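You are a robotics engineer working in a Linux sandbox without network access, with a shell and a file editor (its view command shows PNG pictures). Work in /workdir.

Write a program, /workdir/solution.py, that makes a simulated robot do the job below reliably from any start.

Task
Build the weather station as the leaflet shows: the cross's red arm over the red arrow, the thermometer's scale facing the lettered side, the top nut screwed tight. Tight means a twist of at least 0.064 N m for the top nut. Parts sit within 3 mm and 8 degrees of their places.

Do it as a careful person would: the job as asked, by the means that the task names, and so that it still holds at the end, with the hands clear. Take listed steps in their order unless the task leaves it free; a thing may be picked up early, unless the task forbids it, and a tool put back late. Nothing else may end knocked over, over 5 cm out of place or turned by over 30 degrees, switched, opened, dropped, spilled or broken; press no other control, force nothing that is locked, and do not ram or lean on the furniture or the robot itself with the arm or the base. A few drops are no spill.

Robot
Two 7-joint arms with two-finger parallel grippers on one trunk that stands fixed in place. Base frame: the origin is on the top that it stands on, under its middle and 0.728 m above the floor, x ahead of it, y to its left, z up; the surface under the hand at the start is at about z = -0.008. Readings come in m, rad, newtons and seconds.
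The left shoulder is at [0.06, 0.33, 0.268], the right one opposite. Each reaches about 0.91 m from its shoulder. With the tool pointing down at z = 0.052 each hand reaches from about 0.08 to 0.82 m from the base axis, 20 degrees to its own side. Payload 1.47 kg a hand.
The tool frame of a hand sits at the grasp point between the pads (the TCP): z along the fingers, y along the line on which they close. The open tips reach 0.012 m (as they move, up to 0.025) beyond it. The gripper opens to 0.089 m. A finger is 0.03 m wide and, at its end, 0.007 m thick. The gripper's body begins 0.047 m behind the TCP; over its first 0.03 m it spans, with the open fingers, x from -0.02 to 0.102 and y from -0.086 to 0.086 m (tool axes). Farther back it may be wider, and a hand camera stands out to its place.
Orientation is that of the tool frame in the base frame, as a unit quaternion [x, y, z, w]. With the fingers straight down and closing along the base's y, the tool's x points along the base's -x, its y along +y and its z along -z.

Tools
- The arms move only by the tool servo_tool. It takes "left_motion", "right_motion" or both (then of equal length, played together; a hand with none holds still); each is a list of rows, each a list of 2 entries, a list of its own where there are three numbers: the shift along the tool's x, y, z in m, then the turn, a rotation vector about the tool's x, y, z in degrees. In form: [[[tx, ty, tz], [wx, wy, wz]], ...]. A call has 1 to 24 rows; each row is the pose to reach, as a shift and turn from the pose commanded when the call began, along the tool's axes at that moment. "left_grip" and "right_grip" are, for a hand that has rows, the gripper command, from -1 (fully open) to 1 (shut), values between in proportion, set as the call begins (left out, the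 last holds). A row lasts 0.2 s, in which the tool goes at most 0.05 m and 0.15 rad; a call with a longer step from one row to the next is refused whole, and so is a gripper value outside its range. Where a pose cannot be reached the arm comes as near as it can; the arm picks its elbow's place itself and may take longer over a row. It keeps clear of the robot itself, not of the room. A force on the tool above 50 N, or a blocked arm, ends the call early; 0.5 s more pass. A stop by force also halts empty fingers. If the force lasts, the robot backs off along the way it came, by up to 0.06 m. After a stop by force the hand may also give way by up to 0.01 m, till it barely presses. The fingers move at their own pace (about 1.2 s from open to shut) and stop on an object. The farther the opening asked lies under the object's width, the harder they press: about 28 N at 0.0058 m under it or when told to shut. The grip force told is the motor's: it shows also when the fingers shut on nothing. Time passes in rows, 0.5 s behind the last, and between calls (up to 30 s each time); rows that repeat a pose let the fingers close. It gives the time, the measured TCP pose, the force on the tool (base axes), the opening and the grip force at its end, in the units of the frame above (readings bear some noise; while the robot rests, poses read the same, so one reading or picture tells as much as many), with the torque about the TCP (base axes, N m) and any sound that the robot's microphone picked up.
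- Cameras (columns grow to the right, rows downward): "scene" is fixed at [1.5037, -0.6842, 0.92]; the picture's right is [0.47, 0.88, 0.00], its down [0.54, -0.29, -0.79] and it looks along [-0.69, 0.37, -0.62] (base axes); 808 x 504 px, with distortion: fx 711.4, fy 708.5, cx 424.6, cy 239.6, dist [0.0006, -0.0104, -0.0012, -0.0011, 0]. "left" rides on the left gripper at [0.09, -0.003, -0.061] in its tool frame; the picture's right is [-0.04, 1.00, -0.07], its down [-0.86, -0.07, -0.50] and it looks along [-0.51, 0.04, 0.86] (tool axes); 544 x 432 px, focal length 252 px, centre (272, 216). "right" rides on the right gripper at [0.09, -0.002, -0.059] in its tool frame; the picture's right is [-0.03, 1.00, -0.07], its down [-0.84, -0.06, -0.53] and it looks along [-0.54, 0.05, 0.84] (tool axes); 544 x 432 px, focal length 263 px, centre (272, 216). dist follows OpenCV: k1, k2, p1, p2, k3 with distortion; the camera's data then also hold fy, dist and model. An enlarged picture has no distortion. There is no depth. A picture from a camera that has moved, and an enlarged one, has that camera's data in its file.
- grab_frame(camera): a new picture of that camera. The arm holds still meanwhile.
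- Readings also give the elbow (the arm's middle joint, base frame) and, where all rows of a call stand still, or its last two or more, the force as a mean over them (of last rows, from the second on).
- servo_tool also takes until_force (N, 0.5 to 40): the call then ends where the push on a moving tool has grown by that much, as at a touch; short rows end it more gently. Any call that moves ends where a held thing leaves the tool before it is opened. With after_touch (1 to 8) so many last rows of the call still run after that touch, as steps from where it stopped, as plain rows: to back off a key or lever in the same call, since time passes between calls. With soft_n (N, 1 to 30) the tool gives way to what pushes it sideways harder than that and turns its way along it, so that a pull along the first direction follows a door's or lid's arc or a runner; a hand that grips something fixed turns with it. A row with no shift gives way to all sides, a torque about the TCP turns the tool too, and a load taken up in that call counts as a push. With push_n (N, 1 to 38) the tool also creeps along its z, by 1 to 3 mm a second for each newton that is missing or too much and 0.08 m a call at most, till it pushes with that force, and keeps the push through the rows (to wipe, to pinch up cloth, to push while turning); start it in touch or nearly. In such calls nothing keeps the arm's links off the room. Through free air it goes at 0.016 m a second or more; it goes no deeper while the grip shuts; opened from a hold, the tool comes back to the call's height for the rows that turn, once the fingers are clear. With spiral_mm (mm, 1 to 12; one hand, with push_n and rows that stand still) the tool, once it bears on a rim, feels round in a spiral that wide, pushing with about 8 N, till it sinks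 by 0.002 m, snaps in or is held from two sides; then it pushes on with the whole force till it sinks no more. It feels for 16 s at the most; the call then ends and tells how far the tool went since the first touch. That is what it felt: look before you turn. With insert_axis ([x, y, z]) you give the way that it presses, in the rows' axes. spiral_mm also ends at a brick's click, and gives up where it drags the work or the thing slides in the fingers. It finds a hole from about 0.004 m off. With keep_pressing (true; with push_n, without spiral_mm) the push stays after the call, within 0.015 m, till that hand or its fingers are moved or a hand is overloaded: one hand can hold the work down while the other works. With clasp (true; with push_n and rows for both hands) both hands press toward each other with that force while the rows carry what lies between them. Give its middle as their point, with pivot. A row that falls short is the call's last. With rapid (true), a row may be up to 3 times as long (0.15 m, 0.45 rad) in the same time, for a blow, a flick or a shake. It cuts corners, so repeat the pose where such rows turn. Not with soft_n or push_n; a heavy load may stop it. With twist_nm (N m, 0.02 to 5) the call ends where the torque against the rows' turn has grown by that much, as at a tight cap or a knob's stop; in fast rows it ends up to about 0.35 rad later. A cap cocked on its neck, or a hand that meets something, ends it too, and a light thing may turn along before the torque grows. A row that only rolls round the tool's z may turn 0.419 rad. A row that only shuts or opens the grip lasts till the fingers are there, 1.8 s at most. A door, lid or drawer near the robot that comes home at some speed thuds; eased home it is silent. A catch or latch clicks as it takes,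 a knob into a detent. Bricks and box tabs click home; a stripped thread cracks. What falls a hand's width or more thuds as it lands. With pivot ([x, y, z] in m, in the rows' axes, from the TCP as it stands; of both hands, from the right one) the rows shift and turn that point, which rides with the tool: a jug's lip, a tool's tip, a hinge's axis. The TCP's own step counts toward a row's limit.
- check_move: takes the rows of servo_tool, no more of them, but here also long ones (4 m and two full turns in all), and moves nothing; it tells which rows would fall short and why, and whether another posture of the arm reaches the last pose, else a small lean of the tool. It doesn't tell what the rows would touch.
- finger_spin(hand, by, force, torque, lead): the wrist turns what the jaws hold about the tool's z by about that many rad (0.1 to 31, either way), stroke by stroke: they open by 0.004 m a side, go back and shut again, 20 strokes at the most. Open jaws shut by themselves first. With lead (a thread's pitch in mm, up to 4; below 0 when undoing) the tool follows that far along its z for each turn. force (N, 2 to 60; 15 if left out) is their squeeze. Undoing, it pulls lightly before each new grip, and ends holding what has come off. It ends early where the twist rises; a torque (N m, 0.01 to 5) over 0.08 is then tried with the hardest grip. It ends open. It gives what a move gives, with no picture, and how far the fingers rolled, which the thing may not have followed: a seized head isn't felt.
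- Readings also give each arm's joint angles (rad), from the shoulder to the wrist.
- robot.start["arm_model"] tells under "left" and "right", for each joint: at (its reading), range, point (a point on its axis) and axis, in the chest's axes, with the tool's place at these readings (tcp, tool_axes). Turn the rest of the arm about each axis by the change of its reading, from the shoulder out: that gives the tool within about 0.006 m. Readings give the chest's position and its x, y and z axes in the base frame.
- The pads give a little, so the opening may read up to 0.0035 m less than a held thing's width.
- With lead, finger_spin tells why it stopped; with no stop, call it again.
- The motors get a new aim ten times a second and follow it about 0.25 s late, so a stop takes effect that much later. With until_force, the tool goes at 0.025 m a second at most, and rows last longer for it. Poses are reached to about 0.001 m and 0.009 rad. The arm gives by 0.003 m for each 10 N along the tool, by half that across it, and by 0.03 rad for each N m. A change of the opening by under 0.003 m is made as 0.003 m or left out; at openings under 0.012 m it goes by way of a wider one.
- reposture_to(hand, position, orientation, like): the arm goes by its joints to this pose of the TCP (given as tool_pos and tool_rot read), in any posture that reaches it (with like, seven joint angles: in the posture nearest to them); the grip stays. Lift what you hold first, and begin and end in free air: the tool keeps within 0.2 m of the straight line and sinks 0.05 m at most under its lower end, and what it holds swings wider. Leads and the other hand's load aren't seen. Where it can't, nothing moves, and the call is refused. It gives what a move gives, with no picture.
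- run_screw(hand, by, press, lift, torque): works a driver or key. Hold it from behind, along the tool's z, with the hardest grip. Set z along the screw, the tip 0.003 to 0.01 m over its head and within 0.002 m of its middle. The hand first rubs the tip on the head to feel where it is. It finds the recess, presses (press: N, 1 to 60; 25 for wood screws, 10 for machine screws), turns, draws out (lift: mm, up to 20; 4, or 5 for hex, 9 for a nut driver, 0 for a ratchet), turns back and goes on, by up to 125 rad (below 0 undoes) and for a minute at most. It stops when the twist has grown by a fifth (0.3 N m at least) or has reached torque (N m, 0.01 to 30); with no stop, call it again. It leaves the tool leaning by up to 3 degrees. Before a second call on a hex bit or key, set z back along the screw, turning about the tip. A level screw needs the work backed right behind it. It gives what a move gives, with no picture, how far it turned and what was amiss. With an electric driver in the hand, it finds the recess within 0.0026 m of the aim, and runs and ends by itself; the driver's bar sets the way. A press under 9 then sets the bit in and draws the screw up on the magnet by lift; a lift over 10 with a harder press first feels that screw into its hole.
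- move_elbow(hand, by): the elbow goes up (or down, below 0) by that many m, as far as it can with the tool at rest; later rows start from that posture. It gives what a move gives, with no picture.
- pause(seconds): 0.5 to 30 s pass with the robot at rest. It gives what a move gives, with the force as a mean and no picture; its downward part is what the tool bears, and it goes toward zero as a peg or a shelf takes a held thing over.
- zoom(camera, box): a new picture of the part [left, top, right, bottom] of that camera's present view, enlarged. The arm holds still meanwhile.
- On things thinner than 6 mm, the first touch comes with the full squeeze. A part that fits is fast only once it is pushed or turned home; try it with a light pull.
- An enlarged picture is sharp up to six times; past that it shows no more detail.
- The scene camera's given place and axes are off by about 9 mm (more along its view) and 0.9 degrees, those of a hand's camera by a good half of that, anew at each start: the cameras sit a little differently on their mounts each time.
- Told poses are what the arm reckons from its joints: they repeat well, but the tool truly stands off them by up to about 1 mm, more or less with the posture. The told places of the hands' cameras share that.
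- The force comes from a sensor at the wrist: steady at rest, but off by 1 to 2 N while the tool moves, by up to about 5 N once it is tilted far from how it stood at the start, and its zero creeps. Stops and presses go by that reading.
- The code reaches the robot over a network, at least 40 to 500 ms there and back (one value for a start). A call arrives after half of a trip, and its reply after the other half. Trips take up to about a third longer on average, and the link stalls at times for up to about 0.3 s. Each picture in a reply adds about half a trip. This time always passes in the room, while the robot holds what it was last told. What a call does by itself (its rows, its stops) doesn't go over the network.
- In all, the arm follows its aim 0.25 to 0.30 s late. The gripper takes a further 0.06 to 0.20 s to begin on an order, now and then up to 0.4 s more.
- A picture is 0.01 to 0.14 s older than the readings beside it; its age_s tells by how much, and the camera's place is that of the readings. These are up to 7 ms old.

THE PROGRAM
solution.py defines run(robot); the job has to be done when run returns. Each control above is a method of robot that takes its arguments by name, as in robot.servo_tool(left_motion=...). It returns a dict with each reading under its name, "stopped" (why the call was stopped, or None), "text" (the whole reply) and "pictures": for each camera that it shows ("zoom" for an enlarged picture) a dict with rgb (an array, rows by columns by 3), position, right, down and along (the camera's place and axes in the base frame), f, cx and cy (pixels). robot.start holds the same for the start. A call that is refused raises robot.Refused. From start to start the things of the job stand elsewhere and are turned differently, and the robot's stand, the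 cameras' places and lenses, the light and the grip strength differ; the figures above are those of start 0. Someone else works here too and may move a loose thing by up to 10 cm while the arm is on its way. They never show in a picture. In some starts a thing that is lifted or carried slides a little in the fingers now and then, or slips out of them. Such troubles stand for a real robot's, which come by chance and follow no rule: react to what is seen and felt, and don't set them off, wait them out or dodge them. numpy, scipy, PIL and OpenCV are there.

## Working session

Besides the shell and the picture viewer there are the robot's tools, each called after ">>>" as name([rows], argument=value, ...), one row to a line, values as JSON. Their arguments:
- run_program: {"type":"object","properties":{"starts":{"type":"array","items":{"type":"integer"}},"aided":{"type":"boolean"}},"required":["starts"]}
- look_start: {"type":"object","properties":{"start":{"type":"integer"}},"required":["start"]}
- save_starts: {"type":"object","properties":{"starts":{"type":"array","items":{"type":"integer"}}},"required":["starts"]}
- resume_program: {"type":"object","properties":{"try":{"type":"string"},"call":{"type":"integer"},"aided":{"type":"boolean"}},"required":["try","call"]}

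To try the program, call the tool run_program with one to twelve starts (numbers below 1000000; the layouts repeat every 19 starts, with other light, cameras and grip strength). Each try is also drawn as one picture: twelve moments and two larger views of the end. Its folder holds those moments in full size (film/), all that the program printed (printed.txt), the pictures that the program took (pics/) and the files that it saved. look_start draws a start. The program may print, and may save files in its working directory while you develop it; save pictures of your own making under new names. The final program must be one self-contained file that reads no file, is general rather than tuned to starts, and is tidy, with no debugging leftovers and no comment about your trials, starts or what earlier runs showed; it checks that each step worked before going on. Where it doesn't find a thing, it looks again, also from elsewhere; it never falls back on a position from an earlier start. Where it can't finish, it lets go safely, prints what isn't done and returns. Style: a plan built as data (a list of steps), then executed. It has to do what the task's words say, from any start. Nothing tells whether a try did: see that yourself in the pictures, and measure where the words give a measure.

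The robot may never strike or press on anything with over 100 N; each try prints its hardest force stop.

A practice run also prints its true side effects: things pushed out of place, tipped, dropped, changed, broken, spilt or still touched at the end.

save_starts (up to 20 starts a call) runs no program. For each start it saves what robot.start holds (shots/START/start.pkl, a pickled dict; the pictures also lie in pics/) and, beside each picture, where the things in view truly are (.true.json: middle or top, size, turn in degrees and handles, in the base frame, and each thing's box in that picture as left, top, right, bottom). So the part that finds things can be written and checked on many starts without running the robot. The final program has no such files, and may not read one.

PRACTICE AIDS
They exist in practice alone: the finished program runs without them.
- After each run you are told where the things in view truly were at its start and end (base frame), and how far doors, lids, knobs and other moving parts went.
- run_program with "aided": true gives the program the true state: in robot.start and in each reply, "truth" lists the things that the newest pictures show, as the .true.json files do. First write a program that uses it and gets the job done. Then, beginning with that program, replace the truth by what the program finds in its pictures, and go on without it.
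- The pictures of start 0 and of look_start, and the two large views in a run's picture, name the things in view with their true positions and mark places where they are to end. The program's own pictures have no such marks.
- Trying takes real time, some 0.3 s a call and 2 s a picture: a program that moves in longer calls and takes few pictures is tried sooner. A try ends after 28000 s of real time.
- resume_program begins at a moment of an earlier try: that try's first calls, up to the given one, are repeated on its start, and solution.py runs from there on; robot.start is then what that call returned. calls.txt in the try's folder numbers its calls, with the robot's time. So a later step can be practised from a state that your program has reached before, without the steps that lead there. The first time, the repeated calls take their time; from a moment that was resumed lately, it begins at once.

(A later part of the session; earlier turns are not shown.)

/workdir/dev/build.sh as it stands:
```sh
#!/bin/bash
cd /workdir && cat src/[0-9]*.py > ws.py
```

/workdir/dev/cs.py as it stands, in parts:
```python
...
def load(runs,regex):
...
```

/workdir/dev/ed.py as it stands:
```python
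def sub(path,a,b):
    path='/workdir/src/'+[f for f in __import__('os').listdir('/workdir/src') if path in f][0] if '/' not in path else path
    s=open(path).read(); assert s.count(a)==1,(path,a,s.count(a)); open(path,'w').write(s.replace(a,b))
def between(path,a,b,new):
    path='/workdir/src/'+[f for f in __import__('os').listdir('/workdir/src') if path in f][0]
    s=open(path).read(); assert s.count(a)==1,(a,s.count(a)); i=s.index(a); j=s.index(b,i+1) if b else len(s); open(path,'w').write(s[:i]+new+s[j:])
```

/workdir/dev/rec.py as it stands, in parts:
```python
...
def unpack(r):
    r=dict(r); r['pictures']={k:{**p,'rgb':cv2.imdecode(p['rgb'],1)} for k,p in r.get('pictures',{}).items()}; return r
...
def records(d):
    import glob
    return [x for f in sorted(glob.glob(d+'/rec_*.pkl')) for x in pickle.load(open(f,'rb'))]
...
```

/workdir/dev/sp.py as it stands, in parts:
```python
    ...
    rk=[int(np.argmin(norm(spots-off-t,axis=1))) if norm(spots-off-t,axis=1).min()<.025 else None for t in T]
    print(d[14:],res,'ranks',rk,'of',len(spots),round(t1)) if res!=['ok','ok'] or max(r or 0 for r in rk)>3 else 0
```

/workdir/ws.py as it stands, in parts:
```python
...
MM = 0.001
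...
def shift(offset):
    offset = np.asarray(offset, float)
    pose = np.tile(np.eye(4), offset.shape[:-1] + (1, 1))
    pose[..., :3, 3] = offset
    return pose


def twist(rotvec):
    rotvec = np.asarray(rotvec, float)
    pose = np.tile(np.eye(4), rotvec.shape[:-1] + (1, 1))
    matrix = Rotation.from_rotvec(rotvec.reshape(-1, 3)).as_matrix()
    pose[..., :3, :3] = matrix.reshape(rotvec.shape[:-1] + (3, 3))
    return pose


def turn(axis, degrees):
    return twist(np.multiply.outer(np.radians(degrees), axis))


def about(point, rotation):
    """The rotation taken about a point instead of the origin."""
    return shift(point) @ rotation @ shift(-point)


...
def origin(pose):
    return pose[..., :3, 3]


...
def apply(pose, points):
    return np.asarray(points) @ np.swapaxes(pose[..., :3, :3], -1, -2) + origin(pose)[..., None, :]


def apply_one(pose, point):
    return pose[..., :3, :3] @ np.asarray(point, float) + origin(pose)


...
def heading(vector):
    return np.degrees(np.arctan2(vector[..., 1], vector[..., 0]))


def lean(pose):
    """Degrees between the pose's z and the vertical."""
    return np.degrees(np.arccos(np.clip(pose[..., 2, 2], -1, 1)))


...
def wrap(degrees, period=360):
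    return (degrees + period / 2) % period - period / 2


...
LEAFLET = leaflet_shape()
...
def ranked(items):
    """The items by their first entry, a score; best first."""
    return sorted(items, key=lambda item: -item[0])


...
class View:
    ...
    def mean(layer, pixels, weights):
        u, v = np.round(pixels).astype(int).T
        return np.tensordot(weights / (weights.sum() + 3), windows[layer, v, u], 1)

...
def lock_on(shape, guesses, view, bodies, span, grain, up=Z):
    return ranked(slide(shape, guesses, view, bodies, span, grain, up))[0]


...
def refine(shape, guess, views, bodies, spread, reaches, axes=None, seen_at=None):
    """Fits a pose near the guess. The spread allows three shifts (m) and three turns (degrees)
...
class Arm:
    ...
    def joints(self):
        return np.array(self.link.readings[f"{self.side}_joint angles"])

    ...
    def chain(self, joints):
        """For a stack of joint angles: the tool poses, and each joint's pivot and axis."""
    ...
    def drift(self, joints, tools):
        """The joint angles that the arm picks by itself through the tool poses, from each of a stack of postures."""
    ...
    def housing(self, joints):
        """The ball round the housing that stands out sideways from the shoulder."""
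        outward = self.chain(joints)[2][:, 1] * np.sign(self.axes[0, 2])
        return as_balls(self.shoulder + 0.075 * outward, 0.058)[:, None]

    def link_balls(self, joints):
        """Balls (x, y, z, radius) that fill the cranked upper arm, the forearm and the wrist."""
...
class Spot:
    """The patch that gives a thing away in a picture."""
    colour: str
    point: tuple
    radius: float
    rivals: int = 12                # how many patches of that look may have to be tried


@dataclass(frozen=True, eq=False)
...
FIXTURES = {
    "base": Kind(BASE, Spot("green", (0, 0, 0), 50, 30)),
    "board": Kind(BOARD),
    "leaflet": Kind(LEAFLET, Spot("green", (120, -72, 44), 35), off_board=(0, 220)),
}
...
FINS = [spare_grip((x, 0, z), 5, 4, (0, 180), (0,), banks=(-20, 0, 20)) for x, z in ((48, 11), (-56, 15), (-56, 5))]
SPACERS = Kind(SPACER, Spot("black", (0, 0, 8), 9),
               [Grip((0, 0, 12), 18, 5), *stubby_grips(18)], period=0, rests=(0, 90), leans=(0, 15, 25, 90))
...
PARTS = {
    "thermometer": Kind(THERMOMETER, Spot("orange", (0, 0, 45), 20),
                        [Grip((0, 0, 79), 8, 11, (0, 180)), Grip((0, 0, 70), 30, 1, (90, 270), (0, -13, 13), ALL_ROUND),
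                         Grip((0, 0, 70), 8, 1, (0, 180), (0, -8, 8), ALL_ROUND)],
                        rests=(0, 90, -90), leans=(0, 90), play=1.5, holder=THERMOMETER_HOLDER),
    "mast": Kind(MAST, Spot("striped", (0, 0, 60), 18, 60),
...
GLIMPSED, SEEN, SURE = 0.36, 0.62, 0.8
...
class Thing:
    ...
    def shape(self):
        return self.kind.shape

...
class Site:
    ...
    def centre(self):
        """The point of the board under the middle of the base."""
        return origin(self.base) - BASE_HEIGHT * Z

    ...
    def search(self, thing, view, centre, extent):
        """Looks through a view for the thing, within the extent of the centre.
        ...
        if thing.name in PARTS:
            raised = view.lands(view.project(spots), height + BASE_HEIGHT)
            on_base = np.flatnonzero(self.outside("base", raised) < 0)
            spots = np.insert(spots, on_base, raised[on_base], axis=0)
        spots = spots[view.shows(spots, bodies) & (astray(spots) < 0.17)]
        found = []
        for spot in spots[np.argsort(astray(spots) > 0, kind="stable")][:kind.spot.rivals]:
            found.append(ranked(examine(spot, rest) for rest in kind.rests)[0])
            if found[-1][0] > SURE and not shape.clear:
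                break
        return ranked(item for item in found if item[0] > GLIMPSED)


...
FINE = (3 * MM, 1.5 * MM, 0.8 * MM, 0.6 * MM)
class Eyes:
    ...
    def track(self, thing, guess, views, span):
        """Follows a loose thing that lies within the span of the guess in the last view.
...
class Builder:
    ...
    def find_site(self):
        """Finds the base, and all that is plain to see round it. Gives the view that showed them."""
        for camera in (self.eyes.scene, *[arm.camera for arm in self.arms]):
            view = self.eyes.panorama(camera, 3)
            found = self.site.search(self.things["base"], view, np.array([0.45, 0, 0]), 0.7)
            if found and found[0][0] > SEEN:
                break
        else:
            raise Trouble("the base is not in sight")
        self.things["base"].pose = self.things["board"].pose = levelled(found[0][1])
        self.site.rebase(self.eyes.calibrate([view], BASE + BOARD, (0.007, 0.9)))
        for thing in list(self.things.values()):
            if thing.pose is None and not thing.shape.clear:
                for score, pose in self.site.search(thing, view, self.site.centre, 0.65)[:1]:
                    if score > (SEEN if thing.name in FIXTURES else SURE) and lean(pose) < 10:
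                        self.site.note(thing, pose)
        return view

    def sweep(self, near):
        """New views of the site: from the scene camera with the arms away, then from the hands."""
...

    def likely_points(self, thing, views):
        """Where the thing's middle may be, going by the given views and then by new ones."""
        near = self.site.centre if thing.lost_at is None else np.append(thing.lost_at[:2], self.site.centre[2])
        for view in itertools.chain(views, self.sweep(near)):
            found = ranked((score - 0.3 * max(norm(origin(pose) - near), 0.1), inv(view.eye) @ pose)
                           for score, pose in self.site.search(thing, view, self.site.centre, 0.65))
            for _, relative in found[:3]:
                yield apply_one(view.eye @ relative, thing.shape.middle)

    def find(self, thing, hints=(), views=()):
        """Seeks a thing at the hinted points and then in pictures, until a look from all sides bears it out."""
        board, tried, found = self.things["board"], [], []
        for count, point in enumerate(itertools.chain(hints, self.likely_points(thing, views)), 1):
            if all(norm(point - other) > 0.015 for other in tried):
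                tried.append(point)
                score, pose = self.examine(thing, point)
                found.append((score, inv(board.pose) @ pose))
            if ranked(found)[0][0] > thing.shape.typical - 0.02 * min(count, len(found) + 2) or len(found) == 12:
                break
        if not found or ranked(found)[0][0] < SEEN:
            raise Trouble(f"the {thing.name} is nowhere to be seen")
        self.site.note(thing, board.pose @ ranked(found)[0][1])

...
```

```bash
cd /workdir && cat > /tmp/e.py <<'E'
from ed import *
sub('50','''    rivals: int = 12                # how many patches of that look may have to be tried
''','''    rivals: int = 12                # how many patches of that look may have to be tried
    decoy: float = 0                # the agreement that a mere shadow can reach
''')
sub('50','Spot("black", (0, 0, 8), 9)','Spot("black", (0, 0, 8), 9, 36, 0.8)')
sub('60','if found[-1][0] > SURE and not shape.clear:','if found[-1][0] > max(SURE, shape.typical) and not shape.clear:')
sub('80','''                    if score > (SEEN if thing.name in FIXTURES else SURE) and lean(pose) < 10:
''','''                    enough = SEEN if thing.name in FIXTURES else max(SURE, thing.kind.spot.decoy + 0.06)
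                    if score > enough and lean(pose) < 10:
''')
between('80','    def likely_points','    def find(self','''    def likely_points(self, thing, views):
        """Where the thing's middle may be, going by the given views and then by new ones.
        What may be a mere shadow comes last, unless it lies where the thing was lost."""
        board, doubtful = self.things["board"], []
        near = self.site.centre if thing.lost_at is None else np.append(thing.lost_at[:2], self.site.centre[2])
        for view in itertools.chain(views, self.sweep(near)):
            likely = []
            for score, pose in self.site.search(thing, view, self.site.centre, 0.65):
                distance, point = norm(origin(pose) - near), apply_one(inv(board.pose) @ pose, thing.shape.middle)
                plausible = score > thing.kind.spot.decoy or (thing.lost_at is not None and distance < 0.1)
                (likely if plausible else doubtful).append((score - 0.3 * max(distance, 0.1), point))
            yield from (apply_one(board.pose, point) for _, point in ranked(likely)[:3])
        yield from (apply_one(board.pose, point) for _, point in ranked(doubtful))

''')
sub('80','''            if ranked(found)[0][0] > thing.shape.typical - 0.02 * min(count, len(found) + 2) or len(found) == 12:
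''','''            enough = max(thing.shape.typical - 0.02 * min(count, len(found) + 2), thing.kind.spot.decoy)
            if ranked(found)[0][0] > enough or len(found) == 12:
''')
E
dev/py /tmp/e.py && bash dev/build.sh
cat > dev/lf.py <<'E'
import cs,rec,sys,pickle,glob,types; from ws import *
d='/workdir/runs/'+sys.argv[1]; a,z=int(sys.argv[2]),int(sys.argv[3]); R=rec.records(d)
b=Builder(types.SimpleNamespace(start=rec.unpack(R[0][2]))); arm=b.arms[1]
st=pickle.load(open([s for s in sorted(glob.glob(d+'/state_*')) if int(s[-8:-4])<=a][-1],'rb')); L=st['things']['leaflet']['pose']
print('leaflet',apply_one(L,LEAFLET.middle).round(3),heading(L[:3,0]).round(1),[ (t['centre'],t['yaw']) for t in R[0][2]['truth'] if t['name']=='leaflet'])
pts=apply(L,LEAFLET.cloud)
def g(q):
    B=np.hstack([arm.link_balls(q),arm.housing(q)]); G=np.array([cdist(x[:,:3],pts).min(1)-x[:,3] for x in B])*1e3; i=np.unravel_index(G.argmin(),G.shape); return f'gap {G.min():.0f} ball {i[1]} row {i[0]}/{len(q)}'
for i in range(a,z):
    n,k,r=R[i]
    if n=='zoom': continue
    b.link.readings.update(R[i-1][2]); q0,t0=arm.joints,arm.tool; b.link.readings.update(r); s=''
    if 'right_motion' in k:
        tr=arm.drift(q0[None],[t0@shift(p)@twist(np.radians(w)) for p,w in k['right_motion']])[0]; tr=tr+np.linspace(0,1,len(tr))[:,None]*(arm.joints-tr[-1]); s=g(tr)
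    print(i,n[:5],arm.joints[:4].round(2),origin(arm.tool).round(2),g(arm.joints[None])[:-8],'|',s)
E
dev/py lf.py 037_start427 113 130
export OMP_NUM_THREADS=1 OPENBLAS_NUM_THREADS=1; sed -i "s/ or max(r or 0 for r in rk)>3//" dev/sp.py; (dev/py sp.py 0 >/tmp/a.txt 2>&1 & dev/py sp.py 1 > /tmp/b.txt 2>&1; wait); cat /tmp/a.txt /tmp/b.txt
```

```text
leaflet [ 0.273 -0.319  0.122] 91.8 [([0.25, -0.326, 0.123], 89.0)]
113 servo [ 0.09 -0.06 -0.13  2.13] [ 0.51 -0.35  0.22] gap 84 ball 20 | gap 14 ball 20 row 0/1
114 repos [ 0.33 -0.06 -0.36  2.13] [ 0.51 -0.35  0.22] gap 101 ball 20 | 
115 repos [ 0.53 -0.07 -0.56  2.13] [ 0.51 -0.35  0.22] gap 115 ball 20 | 
116 repos [ 0.74 -0.08 -0.76  2.13] [ 0.51 -0.35  0.22] gap 128 ball 20 | 
117 servo [ 0.19  0.5  -0.69  1.7 ] [ 0.6  -0.53  0.16] gap 82 ball 0 | gap 82 ball 0 row 11/14
118 servo [-0.49  0.93 -0.35  1.07] [ 0.63 -0.75  0.11] gap 16 ball 0 | gap 16 ball 0 row 12/13
120 servo [-0.46  1.01 -0.38  1.06] [ 0.64 -0.75  0.06] gap 12 ball 0 | gap 12 ball 0 row 11/12
122 servo [-0.46  1.04 -0.37  1.04] [ 0.64 -0.74  0.05] gap 10 ball 0 | gap 10 ball 0 row 4/5
123 servo [-0.47  1.08 -0.36  1.03] [ 0.64 -0.74  0.03] gap 8 ball 0 | gap 8 ball 0 row 4/5
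124 servo [-0.47  1.08 -0.36  1.03] [ 0.64 -0.74  0.03] gap 8 ball 0 | gap 8 ball 0 row 0/1
125 servo [-0.46  1.02 -0.36  1.03] [ 0.64 -0.74  0.07] gap 11 ball 0 | gap 9 ball 0 row 0/8
126 servo [ 0.07 -0.02 -0.21  2.11] [ 0.52 -0.36  0.22] gap 82 ball 20 | gap 18 ball 0 row 0/17
020_start110 ['ok', '-'] ranks [7, 0] of 53 18
032_start409 ['ok', '-'] ranks [0, 3] of 51 21
```

```bash
cd /workdir && cat > dev/lf2.py <<'E'
import cs,rec,sys,pickle,glob,types; from ws import *
E=[]
for d in sorted(g for p in('02[05]_*','03[247]_*','029*') for g in glob.glob('/workdir/runs/'+p)):
    st=pickle.load(open(sorted(glob.glob(d+'/state_*'))[0],'rb')); L=st['things']['leaflet']['pose']
    R=pickle.load(open(d+'/rec_000.pkl','rb')); T=[t for r in R if isinstance(r[2],dict) for t in r[2].get('truth',[]) if t['name']=='leaflet']
    if not T: continue
    e=np.r_[(apply_one(L,LEAFLET.middle)-T[0]['centre'])@L[:3,:3]*1e3,wrap(heading(L[:3,0])-T[0]['yaw'])]; E.append(e)
    if norm(e[:3])>8 or abs(e[3])>1.5: print(d[14:],int(d.split('start')[1])%19,e.round(1),open(d+'/out.txt').read().split('search leaflet scene ')[1][2:6])
print(len(E),np.median(E,0).round(1),np.median(np.abs(E),0).round(1))
E
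dev/py lf2.py
```

```text
020_start100 5 [ -0.8 -17.6   0.8   0.1] 0.93
020_start101 6 [ -4.5 -14.9  -0.9   0.2] 0.97
020_start102 7 [ -2.5 -14.3  -0.7  -0.1] 0.92
020_start103 8 [  2.9 -16.2  -0.2  -1. ] 0.96
020_start106 11 [ -2.1 -15.5  -0.8   0.1] 0.95
020_start108 13 [  8.4 -14.6  -2.4   0.6] 0.92
020_start110 15 [ -7.4 -16.   -1.    1.1] 0.97
020_start112 17 [  1.2 -16.7  -0.5  -1.1] 0.92
020_start113 18 [  3.  -13.7  -0.3  -0.3] 0.94
020_start97 2 [ -5.1 -16.9  -0.9   0.3] 0.97
020_start98 3 [ -3.3 -14.1  -1.3   0.3] 0.96
020_start99 4 [  6.8 -20.3   0.1   2.1] 0.90
025_start200 10 [  3.8 -19.   -1.9  -0.6] 0.89
025_start201 11 [  0.3 -17.4  -0.7   0.5] 0.94
025_start208 18 [  2.6 -17.5  -0.6  -0. ] 0.95
025_start209 0 [ -5.5 -16.1  -0.8   0.7] 0.96
025_start213 4 [  6.1 -15.2  -1.3  -1.3] 0.97
025_start218 9 [  9.5 -18.3  -0.5   1.5] 0.91
029_start399 0 [ -2.8 -16.1  -1.    0.1] 0.95
029_start402 3 [ 4.4 -6.8  1.7 -2.8] 0.88
032_start102 7 [ -2.1 -14.1  -0.3  -0.2] 0.92
032_start106 11 [ -5.1 -16.1  -1.5   1.1] 0.94
032_start108 13 [  9.2 -14.8  -2.1   0.4] 0.93
032_start403 4 [  1.1 -16.7  -1.1  -0.9] 0.92
032_start405 6 [ -3.7 -15.1  -0.3  -0.7] 0.94
032_start406 7 [ -4.3 -13.5  -0.7   0.3] 0.96
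032_start409 10 [ -4.9 -17.9  -1.3  -0.1] 0.95
032_start99 4 [  7.6 -20.1   0.3   1.9] 0.90
034_start420 2 [ -1.8 -15.9  -0.9   0. ] 0.96
037_start421 3 [ -2.5 -16.6  -0.6   0.1] 0.93
037_start422 4 [ 10.2 -17.4  -1.2  -1.2] 0.95
037_start423 5 [  5.7 -20.3   0.4   3.3] 0.88
037_start424 6 [ -6.7 -14.7  -0.6   0.3] 0.98
037_start425 7 [ -5.9 -13.3  -2.2   0.4] 0.96
037_start426 8 [ -3.1 -14.8  -1.4  -0. ] 0.97
037_start427 9 [  6.1 -22.9  -0.9   2.8] 0.88
037_start428 10 [  5.  -15.6  -0.4  -0.8] 0.95
037_start429 11 [ -2.7 -16.6  -1.1   0.2] 0.96
037_start430 12 [  1.3 -16.   -0.5  -1.2] 0.92
037_start431 13 [ -3.2 -14.7  -0.9   0.5] 0.97
037_start432 14 [  3.2 -15.1  -1.   -0.5] 0.96
41 [ -0.8 -16.   -0.8   0.1] [ 3.8 16.   0.9  0.5]
```

```bash
cd /workdir && cat > dev/lf3.py <<'E'
import cs,rec,glob,sys,re,pickle,types,time; from ws import *; import ws
E=[]
for d in sorted(g for p in('02[05]_*','03[247]_*','029*') for g in glob.glob('/workdir/runs/'+p))[int(sys.argv[1])::2]:
    R=pickle.load(open(d+'/rec_000.pkl','rb')); Zs=[r for r in R if r[0]=='zoom'][:9]; it=iter(Zs)
    tr=lambda n:[t for r in R if isinstance(r[2],dict) for t in r[2].get('truth',[]) if t['name']==n]
    if not tr('leaflet'): continue
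    rb=types.SimpleNamespace(start=rec.unpack(R[0][2]),zoom=lambda **k:rec.unpack(next(it)[2]),Refused=KeyError); b=Builder(rb)
    for n in PARTS: del b.things[n]
    b.link.readings.update(rec.unpack(Zs[0][2])); v=b.find_site(); TB,T=tr('weather station base')[0],tr('leaflet')[0]
    M=shift(np.add(TB['centre'],(0,0,.014)))@turn(Z,TB['yaw'])@inv(b.site.base); L=b.things['leaflet']
    def err(p): p=M@p; return np.r_[((apply_one(p,LEAFLET.middle)-T['centre'])@p[:3,:3]*1e3+(0,15.5,0))[:2],wrap(heading(p[:3,0])-T['yaw'])]
    s,p=b.eyes.track(L,L.pose,[v],.02)
    q=lock_on(LEAFLET,about(L.middle,turn(Z,np.arange(-4,5)))@L.pose,v,[],.02,2*MM)[1]; q=refine(LEAFLET,q,[v],[],(.01,.01,.001,.3,.3,3),(6*MM,*FINE))
    E.append([err(L.pose),err(p),err(q)])
E=np.abs(E); print(E.mean(0).round(1).tolist(),E.max(0).round(1).tolist())
E
export OMP_NUM_THREADS=1 OPENBLAS_NUM_THREADS=1; (dev/py lf3.py 0 >/tmp/a.txt 2>&1 & dev/py lf3.py 1 > /tmp/b.txt 2>&1; wait); cat /tmp/a.txt /tmp/b.txt
```

```text
Traceback (most recent call last):
  File "/workdir/dev/lf3.py", line 12, in <module>
    s,p=b.eyes.track(L,L.pose,[v],.02)
        ~~~~~~~~~~~~^^^^^^^^^^^^^^^^^^
  File "/workdir/ws.py", line 1619, in track
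    guesses = about(apply_one(guess, shape.middle), turn(Z, np.arange(-12, 13, 4) if turning else [0])) @ guess
                    ~~~~~~~~~^^^^^^^^^^^^^^^^^^^^^
  File "/workdir/ws.py", line 70, in apply_one
    return pose[..., :3, :3] @ np.asarray(point, float) + origin(pose)
           ~~~~^^^^^^^^^^^^^
TypeError: 'NoneType' object is not subscriptable
Traceback (most recent call last):
  File "/workdir/dev/lf3.py", line 12, in <module>
    s,p=b.eyes.track(L,L.pose,[v],.02)
        ~~~~~~~~~~~~^^^^^^^^^^^^^^^^^^
  File "/workdir/ws.py", line 1619, in track
    guesses = about(apply_one(guess, shape.middle), turn(Z, np.arange(-12, 13, 4) if turning else [0])) @ guess
                    ~~~~~~~~~^^^^^^^^^^^^^^^^^^^^^
  File "/workdir/ws.py", line 70, in apply_one
    return pose[..., :3, :3] @ np.asarray(point, float) + origin(pose)
           ~~~~^^^^^^^^^^^^^
TypeError: 'NoneType' object is not subscriptable
```

```bash
cd /workdir; ls; wc -l src/*.py; cat dev/lf3.py; cat dev/build.sh; cat dev/py
```

```text
__pycache__
dev
pics
runs
shots
solution.py
src
src_bak_0104
src_bak_0105
src_bak_0106
src_bak_0107
src_bak_0108
start0
ws.py
    14 src/00_head.py
   101 src/10_geometry.py
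   169 src/20_shapes.py
   295 src/30_vision.py
   304 src/40_arm.py
   207 src/50_plan.py
   433 src/60_site.py
   226 src/70_eyes.py
   466 src/80_builder.py
  2215 total
import cs,rec,glob,sys,re,pickle,types,time; from ws import *; import ws
E=[]
for d in sorted(g for p in('02[05]_*','03[247]_*','029*') for g in glob.glob('/workdir/runs/'+p))[int(sys.argv[1])::2]:
    R=pickle.load(open(d+'/rec_000.pkl','rb')); Zs=[r for r in R if r[0]=='zoom'][:9]; it=iter(Zs)
    tr=lambda n:[t for r in R if isinstance(r[2],dict) for t in r[2].get('truth',[]) if t['name']==n]
    if not tr('leaflet'): continue
    rb=types.SimpleNamespace(start=rec.unpack(R[0][2]),zoom=lambda **k:rec.unpack(next(it)[2]),Refused=KeyError); b=Builder(rb)
    for n in PARTS: del b.things[n]
    b.link.readings.update(rec.unpack(Zs[0][2])); v=b.find_site(); TB,T=tr('weather station base')[0],tr('leaflet')[0]
    M=shift(np.add(TB['centre'],(0,0,.014)))@turn(Z,TB['yaw'])@inv(b.site.base); L=b.things['leaflet']
    def err(p): p=M@p; return np.r_[((apply_one(p,LEAFLET.middle)-T['centre'])@p[:3,:3]*1e3+(0,15.5,0))[:2],wrap(heading(p[:3,0])-T['yaw'])]
    s,p=b.eyes.track(L,L.pose,[v],.02)
    q=lock_on(LEAFLET,about(L.middle,turn(Z,np.arange(-4,5)))@L.pose,v,[],.02,2*MM)[1]; q=refine(LEAFLET,q,[v],[],(.01,.01,.001,.3,.3,3),(6*MM,*FINE))
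    E.append([err(L.pose),err(p),err(q)])
E=np.abs(E); print(E.mean(0).round(1).tolist(),E.max(0).round(1).tolist())
#!/bin/bash
cd /workdir && cat src/[0-9]*.py > ws.py
#!/bin/bash
cd /workdir/dev; PYTHONPATH=/workdir/dev:$PYTHONPATH exec python "$@"
```

```bash
cd /workdir; diff -r src_bak_0108 src; cat src/80_builder.py
```

```text
diff -r src_bak_0108/50_plan.py src/50_plan.py
70a71
>     decoy: float = 0                # the agreement that a mere shadow can reach
150c151
< SPACERS = Kind(SPACER, Spot("black", (0, 0, 8), 9),
---
> SPACERS = Kind(SPACER, Spot("black", (0, 0, 8), 9, 36, 0.8),
diff -r src_bak_0108/60_site.py src/60_site.py
429c429
<             if found[-1][0] > SURE and not shape.clear:
---
>             if found[-1][0] > max(SURE, shape.typical) and not shape.clear:
diff -r src_bak_0108/80_builder.py src/80_builder.py
86c86,87
<                     if score > (SEEN if thing.name in FIXTURES else SURE) and lean(pose) < 10:
---
>                     enough = SEEN if thing.name in FIXTURES else max(SURE, thing.kind.spot.decoy + 0.06)
>                     if score > enough and lean(pose) < 10:
104c105,107
<         """Where the thing's middle may be, going by the given views and then by new ones."""
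---
>         """Where the thing's middle may be, going by the given views and then by new ones.
>         What may be a mere shadow comes last, unless it lies where the thing was lost."""
>         board, doubtful = self.things["board"], []
107,110c110,116
<             found = ranked((score - 0.3 * max(norm(origin(pose) - near), 0.1), inv(view.eye) @ pose)
<                            for score, pose in self.site.search(thing, view, self.site.centre, 0.65))
<             for _, relative in found[:3]:
<                 yield apply_one(view.eye @ relative, thing.shape.middle)
---
>             likely = []
>             for score, pose in self.site.search(thing, view, self.site.centre, 0.65):
>                 distance, point = norm(origin(pose) - near), apply_one(inv(board.pose) @ pose, thing.shape.middle)
>                 plausible = score > thing.kind.spot.decoy or (thing.lost_at is not None and distance < 0.1)
>                 (likely if plausible else doubtful).append((score - 0.3 * max(distance, 0.1), point))
>             yield from (apply_one(board.pose, point) for _, point in ranked(likely)[:3])
>         yield from (apply_one(board.pose, point) for _, point in ranked(doubtful))
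120c126,127
<             if ranked(found)[0][0] > thing.shape.typical - 0.02 * min(count, len(found) + 2) or len(found) == 12:
---
>             enough = max(thing.shape.typical - 0.02 * min(count, len(found) + 2), thing.kind.spot.decoy)
>             if ranked(found)[0][0] > enough or len(found) == 12:
# ---------------------------------------------------------------------------
# The builder: carries out the plan, and checks each step.
# ---------------------------------------------------------------------------

ATTEMPTS = 18   # at one step
OFFERS = 3      # of a part to its socket with one hold
PECKS = 14
SPOTS = block(*[np.arange(-4.5, 4.6, 0.25) * MM] * 2, [0])     # where a socket may truly lie, from where it is seen
HITS = ramp(cdist(SPOTS, SPOTS), 0.9 * MM, 0.1 * MM)           # how likely an aim at one spot finds it at another


class Builder:
    def __init__(self, robot):
        self.link = Link(robot)
        self.arms = [Arm(self.link, side) for side in ("left", "right")]
        self.site = Site(self.arms)
        self.eyes = Eyes(self.link, self.site)
        self.things = self.site.things
        self.first_view = None

    # Moving about.

    def travel(self, arm, goal, *onward):
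        """Takes the tool to the goal, in a posture that also suits the poses that come after it."""
        path = self.site.route(arm, goal)
        if path is None:
            raise Trouble(f"there is no clear way for the {arm.side} arm")
        arm.swivel_to(self.site.swivel_for(arm, [*path, *onward]))
        arm.follow(path)
        if arm.load:
            arm.load.pose = arm.tool @ arm.held

    def park(self, arm):
        if norm(origin(arm.tool) - origin(arm.rest)) > 0.02:
            self.travel(arm, arm.rest)
            arm.swivel_to(REST_SWIVEL)

    def employ(self, arm):
        """Gives the site to this arm, whose camera is calibrated on the base the first time.
        All beliefs move to where this arm reckons them. Gives that move."""
        for other in self.arms:
            if other is not arm:
                self.park(other)
        if arm.board is None:
            views = []
            for tool in self.site.varied_lookouts(arm, origin(self.site.base), 4, axes_of):
                self.travel(arm, tool)
                views.append(self.eyes.look(arm.camera, self.things["base"].corners, 0.03))
            base = self.eyes.calibrate(views, BASE, (0.005, 0.5))
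            arm.board = base @ inv(self.site.base) @ self.things["board"].pose
        scene, move = self.eyes.outlook(self.eyes.scene), self.site.rebase(arm.board)
        scene.camera.correction = inv(scene.told) @ move @ scene.eye
        return move

    def nearest_arm(self, point):
        return min(self.arms, key=lambda arm: arm.reluctance(point))

    # Finding things.

    def survey(self):
        """Lifts the arms out of the way and finds the base, the leaflet and all parts."""
        if self.first_view is None:
            for arm in self.arms:
                arm.glide(shift(Z * max(0.34 - origin(arm.tool)[2], 0)) @ arm.tool)
            for arm in self.arms:
                arm.reposture(arm.rest, REST_SWIVEL)
            self.first_view = self.find_site()
        for thing in list(self.things.values()):
            if thing.pose is None:
                self.find(thing, views=[self.first_view])

    def find_site(self):
        """Finds the base, and all that is plain to see round it. Gives the view that showed them."""
        for camera in (self.eyes.scene, *[arm.camera for arm in self.arms]):
            view = self.eyes.panorama(camera, 3)
            found = self.site.search(self.things["base"], view, np.array([0.45, 0, 0]), 0.7)
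            if found and found[0][0] > SEEN:
                break
        else:
            raise Trouble("the base is not in sight")
        self.things["base"].pose = self.things["board"].pose = levelled(found[0][1])
        self.site.rebase(self.eyes.calibrate([view], BASE + BOARD, (0.007, 0.9)))
        for thing in list(self.things.values()):
            if thing.pose is None and not thing.shape.clear:
                for score, pose in self.site.search(thing, view, self.site.centre, 0.65)[:1]:
                    enough = SEEN if thing.name in FIXTURES else max(SURE, thing.kind.spot.decoy + 0.06)
                    if score > enough and lean(pose) < 10:
                        self.site.note(thing, pose)
        return view

    def sweep(self, near):
        """New views of the site: from the scene camera with the arms away, then from the hands."""
        for arm in self.arms:
            self.park(arm)
        yield self.eyes.panorama(self.eyes.scene, 3)
        spots = apply(self.site.base, block((-0.3, 0, 0.3), (-0.08, 0.14), [-BASE_HEIGHT]))
        for spot in [near, *sorted(spots, key=lambda spot: norm(spot - near))]:
            arm = self.nearest_arm(spot)
            for tool in self.site.varied_lookouts(arm, spot, 2, origin):
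                self.employ(arm)
                self.travel(arm, tool)
                yield self.eyes.panorama(arm.camera, 2)

    def likely_points(self, thing, views):
        """Where the thing's middle may be, going by the given views and then by new ones.
        What may be a mere shadow comes last, unless it lies where the thing was lost."""
        board, doubtful = self.things["board"], []
        near = self.site.centre if thing.lost_at is None else np.append(thing.lost_at[:2], self.site.centre[2])
        for view in itertools.chain(views, self.sweep(near)):
            likely = []
            for score, pose in self.site.search(thing, view, self.site.centre, 0.65):
                distance, point = norm(origin(pose) - near), apply_one(inv(board.pose) @ pose, thing.shape.middle)
                plausible = score > thing.kind.spot.decoy or (thing.lost_at is not None and distance < 0.1)
                (likely if plausible else doubtful).append((score - 0.3 * max(distance, 0.1), point))
            yield from (apply_one(board.pose, point) for _, point in ranked(likely)[:3])
        yield from (apply_one(board.pose, point) for _, point in ranked(doubtful))

    def find(self, thing, hints=(), views=()):
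        """Seeks a thing at the hinted points and then in pictures, until a look from all sides bears it out."""
        board, tried, found = self.things["board"], [], []
        for count, point in enumerate(itertools.chain(hints, self.likely_points(thing, views)), 1):
            if all(norm(point - other) > 0.015 for other in tried):
                tried.append(point)
                score, pose = self.examine(thing, point)
                found.append((score, inv(board.pose) @ pose))
            enough = max(thing.shape.typical - 0.02 * min(count, len(found) + 2), thing.kind.spot.decoy)
            if ranked(found)[0][0] > enough or len(found) == 12:
                break
        if not found or ranked(found)[0][0] < SEEN:
            raise Trouble(f"the {thing.name} is nowhere to be seen")
        self.site.note(thing, board.pose @ ranked(found)[0][1])

    def close_views(self, thing, point, count):
        """New views of a point from several sides."""
        arm = self.nearest_arm(point)
        point = apply_one(self.employ(arm), point)
        for tool in self.site.varied_lookouts(arm, point, count, origin):
            self.travel(arm, tool)
            yield point, self.eyes.look(arm.camera, point[None], thing.shape.radius + 0.03)

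    def examine(self, thing, point):
        points, views = zip(*self.close_views(thing, point, 3))
        return self.eyes.identify(thing, points[0], views)

    def look_round(self, arm, thing):
        """Corrects the poses of a thing's neighbours, as far as the hand's camera sees them."""
        for other in self.site.neighbours(thing):
            score, pose = self.eyes.track(other, other.pose, [self.eyes.look(arm.camera, other.corners, 0.02)], 0.008)
            if score > SEEN:
                other.pose = pose

    def inspect(self, thing):
        """Makes sure of a thing and its neighbours by a close look."""
        arm = self.nearest_arm(thing.middle)
        self.employ(arm)
        self.travel(arm, self.site.best_lookout(arm, thing))
        self.sight(arm, thing, [], 0.025)
        self.look_round(arm, thing)

    def sight(self, arm, thing, views, span):
        """Adds a close view of a loose thing to the views and corrects its pose."""
        views.append(self.eyes.look(arm.camera, thing.corners, span + 0.005))
        score, pose = self.eyes.track(thing, thing.pose, views, span)
        if score < SEEN:
            thing.lose()
            raise Trouble(f"the {thing.name} was not where it had been")
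        thing.pose = pose

    def find_scale(self, thermometer):
        """Makes out which way round the upright thermometer stands."""
        sides = [self.eyes.read_scale(thermometer, self.eyes.look(self.eyes.scene, thermometer.corners, 0.02))]
        views = self.close_views(thermometer, thermometer.middle, 4)
        while "scale" not in sides and len(sides) <= 4:
            sides.append(self.eyes.read_scale(thermometer, next(views)[1]))
        if not any(sides):
            thermometer.lose()
            raise Trouble("the thermometer's scale is not to be made out")

    # Taking things up and setting them down.

    def grasp(self, thing, transfer):
        """Takes hold of a thing as planned, looking at it twice on the way."""
        arm, grip, grasp, opening = transfer.arm, transfer.grip, transfer.grasp, transfer.opening
        self.employ(arm)
        arm.set_opening(opening)
        self.travel(arm, thing.pose @ grasp @ shift(-STANDOFF * Z), thing.pose @ grasp)
        self.look_round(arm, thing)
        thing.poor_grasps.append(thing.pose @ grasp)
        thing.tried_grips.append(grip)
        views = []
        for span, back in ((0.02, 0.035), (0.004, 0.012)):
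            self.sight(arm, thing, views, span)
            if not np.isfinite(self.site.pick_effort(arm, thing, grasp[None], opening)[0]):
                raise Trouble(f"the {thing.name} has to be taken another way")
            arm.approach(thing.pose @ grasp @ shift(-max(back, (grip.depth + 12) * MM) * Z))
        arm.approach(thing.pose @ grasp)
        if grip.sink:
            arm.feel(thing.pose @ grasp @ shift(grip.sink * MM * Z), 2, 0.7 * MM)
        arm.set_opening(grip.opening(-grip.squeeze))
        if not arm.holds(grip):
            arm.set_opening(opening)
            thing.lose()
            raise Trouble(f"the jaws did not close on the {thing.name}")
        thing.poor_grasps.pop()
        arm.load, arm.grip, arm.held, arm.offers = thing, grip, inv(grasp), 0

    def lift(self, arm):
        arm.glide(shift(self.site.way_out(arm.load) * Z) @ arm.tool, 0.008)

    def let_go(self, arm):
        thing, arm.load = arm.load, None
        thing.pose = arm.tool @ arm.held
        arm.set_opening(arm.grip.opening(LET_GO))
        return thing

    def withdraw(self, arm):
        """Draws the open fingers out from round a thing, and then up."""
        arm.glide(arm.tool @ shift(-0.025 * Z), 0.008)
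        arm.glide(shift(0.03 * Z) @ arm.tool, 0.012)

    def set_down(self, arm):
        """Leaves the load on a free place. What may tip or roll, or would not fit, has to be looked at anew."""
        thing = arm.load
        for tool in self.site.ways_down(arm):
            if self.site.route(arm, shift(0.05 * Z) @ tool) is not None:
                break
        else:
            raise Trouble(f"there is nowhere to set the {thing.name} down")
        self.travel(arm, shift(0.05 * Z) @ tool, tool)
        if thing.kind.holder and lean(goal := tool @ arm.held) < 1:
            self.weigh_up(arm, [])
            tool = goal @ inv(arm.held)
            arm.glide(shift(0.04 * Z) @ tool, 0.01)
        arm.feel(shift(-5 * MM * Z) @ tool, 3)
        self.let_go(arm)
        self.withdraw(arm)
        if arm.offers > OFFERS or lean(thing.pose) > 8 and thing.name != "thermometer":
            thing.lose()

    def drag(self, thing):
        """Draws a thing that offers no proper grip toward free space, by whatever the jaws can get round."""
        for arm in sorted(self.arms, key=lambda arm: arm.reluctance(thing.middle)):
            if way := self.site.plan_drag(arm, thing):
                break
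        else:
            raise Trouble(f"no arm can get at the {thing.name}")
        tool, opening, pull = way
        tool = self.employ(arm) @ tool
        arm.set_opening(opening)
        self.travel(arm, tool @ shift(-STANDOFF * Z), tool, shift(pull) @ tool)
        thing.lose()
        arm.approach(tool)
        arm.set_opening(0)
        arm.feel(shift(pull) @ tool, 3, 3 * MM)
        arm.set_opening(opening)
        thing.lost_at += (origin(arm.tool) - origin(tool)) * (1, 1, 0)
        self.withdraw(arm)

    def locate(self, step):
        """Makes sure that it is known where and how the step's part lies."""
        thing = self.things[step.part]
        if thing.pose is None:
            hints = [thing.lost_at, apply_one(self.site.seat(step), thing.shape.middle * Z)]
            if norm((hints[0] - hints[1])[:2]) > 0.03:
                hints = hints[:int(hints[0][2] - self.site.centre[2] < thing.shape.radius)]
            self.find(thing, hints)
        if thing.name == "thermometer" and abs(thing.pose[2, 2]) > 0.9:
            self.find_scale(thing)

    def fetch(self, step):
        """Gets hold of the step's part with a hand that can fit it, by way of other places if need be."""
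        thing = self.things[step.part]
        for attempt in range(6):
            if transfer := self.site.plan_fitting(step):
                self.grasp(thing, transfer)
                return transfer.arm
            if attempt == 0:
                self.inspect(thing)
            elif transfer := self.site.plan_relay(thing):
                self.grasp(thing, transfer)
                self.lift(transfer.arm)
                self.set_down(transfer.arm)
            elif self.site.daring:
                self.drag(thing)
            else:
                break
            self.locate(step)
        raise Trouble(f"no arm can bring the {thing.name} to its place")

    # Fitting things.

    def choose_way_in(self, arm, step):
        """The seat, and the height above it to let go at, that suit the present grasp best."""
        seats, lifts, costs = self.site.ways_in(step)
        goals = shift(np.outer(lifts, Z)) @ seats
        costs = costs + self.site.put_effort(arm, arm.load, arm.grip, inv(arm.held), goals, step.way + HOVER)
        costs += 0.004 * abs(arm.to_polar(goals @ inv(arm.held))[:, 3] - arm.to_polar(arm.tool)[3])
        askew = step.screwed and tilt(arm.held) > 5
        if askew or arm.grip.spare or arm.offers > OFFERS or not np.isfinite(costs.min()):
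            self.set_down(arm)
            raise Trouble(f"the {step.part} has to be taken anew")
        return seats[costs.argmin()], lifts[costs.argmin()]

    def weigh_up(self, arm, views):
        """Measures how the upright load sits in the fingers."""
        arm.check_load()
        score, held = self.eyes.track_load(arm, [self.eyes.look(arm.camera, arm.load.corners, 0.012), *views])
        if score < GLIMPSED and self.site.daring < 1:
            arm.offers = OFFERS
            raise Trouble(f"it is not clear how the {arm.load.name} sits in the fingers")
        before, arm.held = arm.held, held
        if norm(apply(held - before, [0 * Z, 0.05 * Z]), axis=1).max() > 6 * MM:
            raise Trouble(f"the {arm.load.name} has moved in the fingers")

    def find_base(self):
        base = self.things["base"]
        for view in self.sweep(origin(base.pose)):
            for score, pose in self.site.search(base, view, self.site.centre, 0.2)[:1]:
                if score > SEEN:
                    return self.site.move_base(levelled(pose))
        raise Trouble("the base is not in sight")

    def aim(self, arm, step):
        """Holds the part to either side of its socket and measures both. Gives its seat and where to let go."""
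        thing, socket = arm.load, self.things[step.onto]
        arm.offers += 1
        seat, lift = self.choose_way_in(arm, step)
        believed = socket.pose
        hovers = shift((step.way + HOVER) * Z) @ seat @ inv(arm.held) @ shift(np.outer((0.02, -0.02, 0), Y))
        roomy = np.isfinite(self.site.put_effort(arm, thing, arm.grip, np.eye(4), hovers, 0)) | (False, False, True)
        first, *others = hovers[roomy][:2]
        self.travel(arm, first, seat @ inv(arm.held))
        score = self.eyes.track_base(self.eyes.look(arm.camera, self.things["base"].corners, 0.04))
        if score < SEEN and arm.offers == 1:
            self.find_base()
            raise Trouble("the base had to be sought")

        def look():
            marks = [origin(seat), apply_one(seat, step.way * Z), origin(arm.tool @ arm.held)]
            return self.eyes.look(arm.camera, np.array(marks), 0.03)

        views = [look()]
        self.weigh_up(arm, views)
        for tool in others:
            arm.glide(tool, 0.01)
            views.append(look())
        move = self.eyes.track_socket(socket, views, arm) @ inv(believed)
        return move @ seat @ turn(Z, 0 if step.onto == "base" else -heading(move[:3, 0])), lift

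    def insert(self, arm, step):
        """Lowers the part to its seat. Where it catches, it is lifted a little and tried at the next likeliest spot."""
        seat, lift = self.aim(arm, step)
        enough = step.way + 3 * MM if step.screwed else max(step.free_way, lift + 2 * MM)
        end = step.way - 4 * MM if step.screwed else lift or -4 * MM

        def tool(spot, height):
            return seat @ shift(spot + height * Z) @ inv(arm.held)

        arm.glide(tool(0 * Z, step.way + HOVER - 5 * MM), 0.01)
        sight = unit(origin(inv(arm.held) @ arm.mount) * (1, 1, 0))     # along it, the camera judges least well
        odds = (1 + (norm(SPOTS - 0.35 * np.outer(SPOTS @ sight, sight), axis=1) / MM) ** 2) ** -2.5
        height = step.way + 6 * MM
        for _ in range(PECKS * arm.offers):
            spot = SPOTS[np.argmax(HITS @ odds)]
            arm.glide(tool(spot, height + 2 * MM), 0.008)
            if not arm.feel(tool(spot, max(end, step.free_way - 2 * MM)), 2.5, 0.7 * MM):
                arm.feel(tool(spot, end), 3.5)
            foot = origin(inv(seat) @ arm.tool @ arm.held)
            spot, height = foot * (1, 1, 0), foot[2]
            arm.check_load()
            if height < enough:
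                return seat
            odds *= 0.15 + ramp(norm(SPOTS - spot, axis=1) - step.play(height), -0.4 * MM, 0.2 * MM)
            arm.servo([tool(spot, height + 2 * MM)])
        raise Trouble(f"the {step.part} did not go home")

    def screw_tight(self, arm, seat):
        """Spins the nut down its thread until it is tight. A nut that sticks high up is backed off."""
        for _ in range(5):
            reply = self.link.call("finger_spin", hand=arm.side, by=25, torque=NUT_TORQUE, lead=THREAD_PITCH)
            if reply["stopped"]:
                break
        if origin(inv(seat) @ arm.tool @ arm.held)[2] > 4 * MM:
            self.link.call("finger_spin", hand=arm.side, by=-25, lead=-THREAD_PITCH)
            raise Trouble("the nut did not run down its thread")
        if "torque asked for" not in (reply["stopped"] or ""):
            raise Trouble("the nut did not come tight")

    def check(self, arm, step, seat):
        """Looks whether the part sits where it should."""
        thing = self.things[step.part]
        view = self.eyes.look(arm.camera, apply(seat, thing.shape.corners), 0.025)
        score, thing.pose = self.eyes.track_seated(thing, seat, view)
        if score < SEEN or not self.site.in_place(step, seat):
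            thing.lose()
            raise Trouble(f"the {thing.name} does not seem to sit in its place")
        self.locate(step)
        if norm(rotvec_of(inv(seat) @ thing.pose)) > np.pi / 2:
            raise Trouble(f"the {thing.name} is the wrong way round")

    def carry_out(self, step):
        thing = self.things[step.part]
        arm, seat = next((arm for arm in self.arms if arm.load), None), None
        if arm is None:
            self.locate(step)
            if self.site.in_place(step, self.site.seat(step)) and not step.screwed:
                return
            arm = self.fetch(step)
            seat = self.site.seat(step)
            if not step.screwed or norm(origin(seat) - origin(thing.pose)) > step.way + 2 * MM:
                seat = None
                self.lift(arm)
        if seat is None:
            seat = self.insert(arm, step)
        if step.screwed:
            self.screw_tight(arm, seat)
        self.let_go(arm)
        arm.glide(shift((apply_one(seat, (step.way + HOVER) * Z) - origin(thing.pose)) * Z) @ arm.tool, 0.012)
        self.check(arm, step, seat)

    def recover(self):
        """Notes what the hands have lost in a trouble, and draws them clear."""
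        clear = 0.2 + (0 if self.site.base is None else origin(self.site.base)[2])
        for arm in self.arms:
            if arm.load and not arm.holds(arm.grip):
                self.let_go(arm).lose()
            if (rise := min(clear - origin(arm.tool)[2], 0.13)) > 0.01:
                arm.servo(arm.line(shift(rise * Z) @ arm.tool, 0.01))

    def persist(self, task, *arguments):
        """Tries a task again and again, with smaller margins and, now and then, newly calibrated cameras."""
        for attempt in range(ATTEMPTS):
            self.site.daring = ramp(attempt, 1, 4)
            for arm in self.arms:
                if attempt % 5 == 4 and not arm.load:
                    arm.board = None
            try:
                if attempt:
                    self.recover()
                task(*arguments)
                return True
            except Trouble as trouble:
                print(f"Trouble: {trouble}")
        return False

    def stand_clear(self):
        for arm in self.arms:
            if arm.load:
                self.set_down(arm)
            self.park(arm)

    def build(self):
        if self.persist(self.survey):
            for step in PLAN:
                if not self.persist(self.carry_out, step):
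                    self.persist(self.recover)
                    break
                self.things[step.part].fitted = True
                print(f"The {step.part} is in its place.")
            self.persist(self.stand_clear)
        undone = [step.part for step in PLAN if not self.things[step.part].fitted]
        print(f"Not fitted: {', '.join(undone)}." if undone else "The weather station is built.")


def run(robot):
    Builder(robot).build()
```

```bash
cd /workdir; bash dev/build.sh; sed -i "s/^    def err(p)/    if L.pose is None: print(d,'no leaflet',[round(s,2) for s,_ in b.site.search(L,v,b.site.centre,.65)]); continue\n    def err(p)/" dev/lf3.py; export OMP_NUM_THREADS=1 OPENBLAS_NUM_THREADS=1; (timeout 550 dev/py lf3.py 0 > /tmp/l0.txt 2>&1 &  timeout 550 dev/py lf3.py 1 > /tmp/l1.txt 2>&1; wait); cat /tmp/l0.txt /tmp/l1.txt
```

```text
/workdir/runs/020_start100 no leaflet [np.float64(0.58), np.float64(0.49), np.float64(0.47), np.float64(0.45), np.float64(0.44), np.float64(0.44), np.float64(0.43), np.float64(0.39), np.float64(0.39)]
/workdir/runs/025_start208 no leaflet [np.float64(0.6), np.float64(0.57), np.float64(0.45)]
[[86.0, 14.5, 9.1], [84.4, 14.4, 8.9], [84.6, 12.3, 9.1]] [[767.7, 237.0, 93.0], [771.6, 237.9, 92.9], [795.4, 195.1, 96.8]]
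/workdir/runs/020_start103 no leaflet [np.float64(0.51), np.float64(0.4)]
/workdir/runs/032_start403 no leaflet [np.float64(0.55), np.float64(0.48), np.float64(0.48), np.float64(0.4)]
/workdir/runs/037_start421 no leaflet [np.float64(0.62), np.float64(0.55), np.float64(0.53), np.float64(0.53), np.float64(0.52), np.float64(0.51), np.float64(0.5), np.float64(0.49), np.float64(0.46), np.float64(0.43)]
/workdir/runs/037_start423 no leaflet [np.float64(0.58), np.float64(0.53)]
[[101.3, 14.3, 9.9], [98.1, 16.8, 9.3], [99.0, 16.8, 9.1]] [[792.7, 179.8, 74.7], [753.4, 228.2, 70.5], [788.6, 238.0, 70.2]]
```

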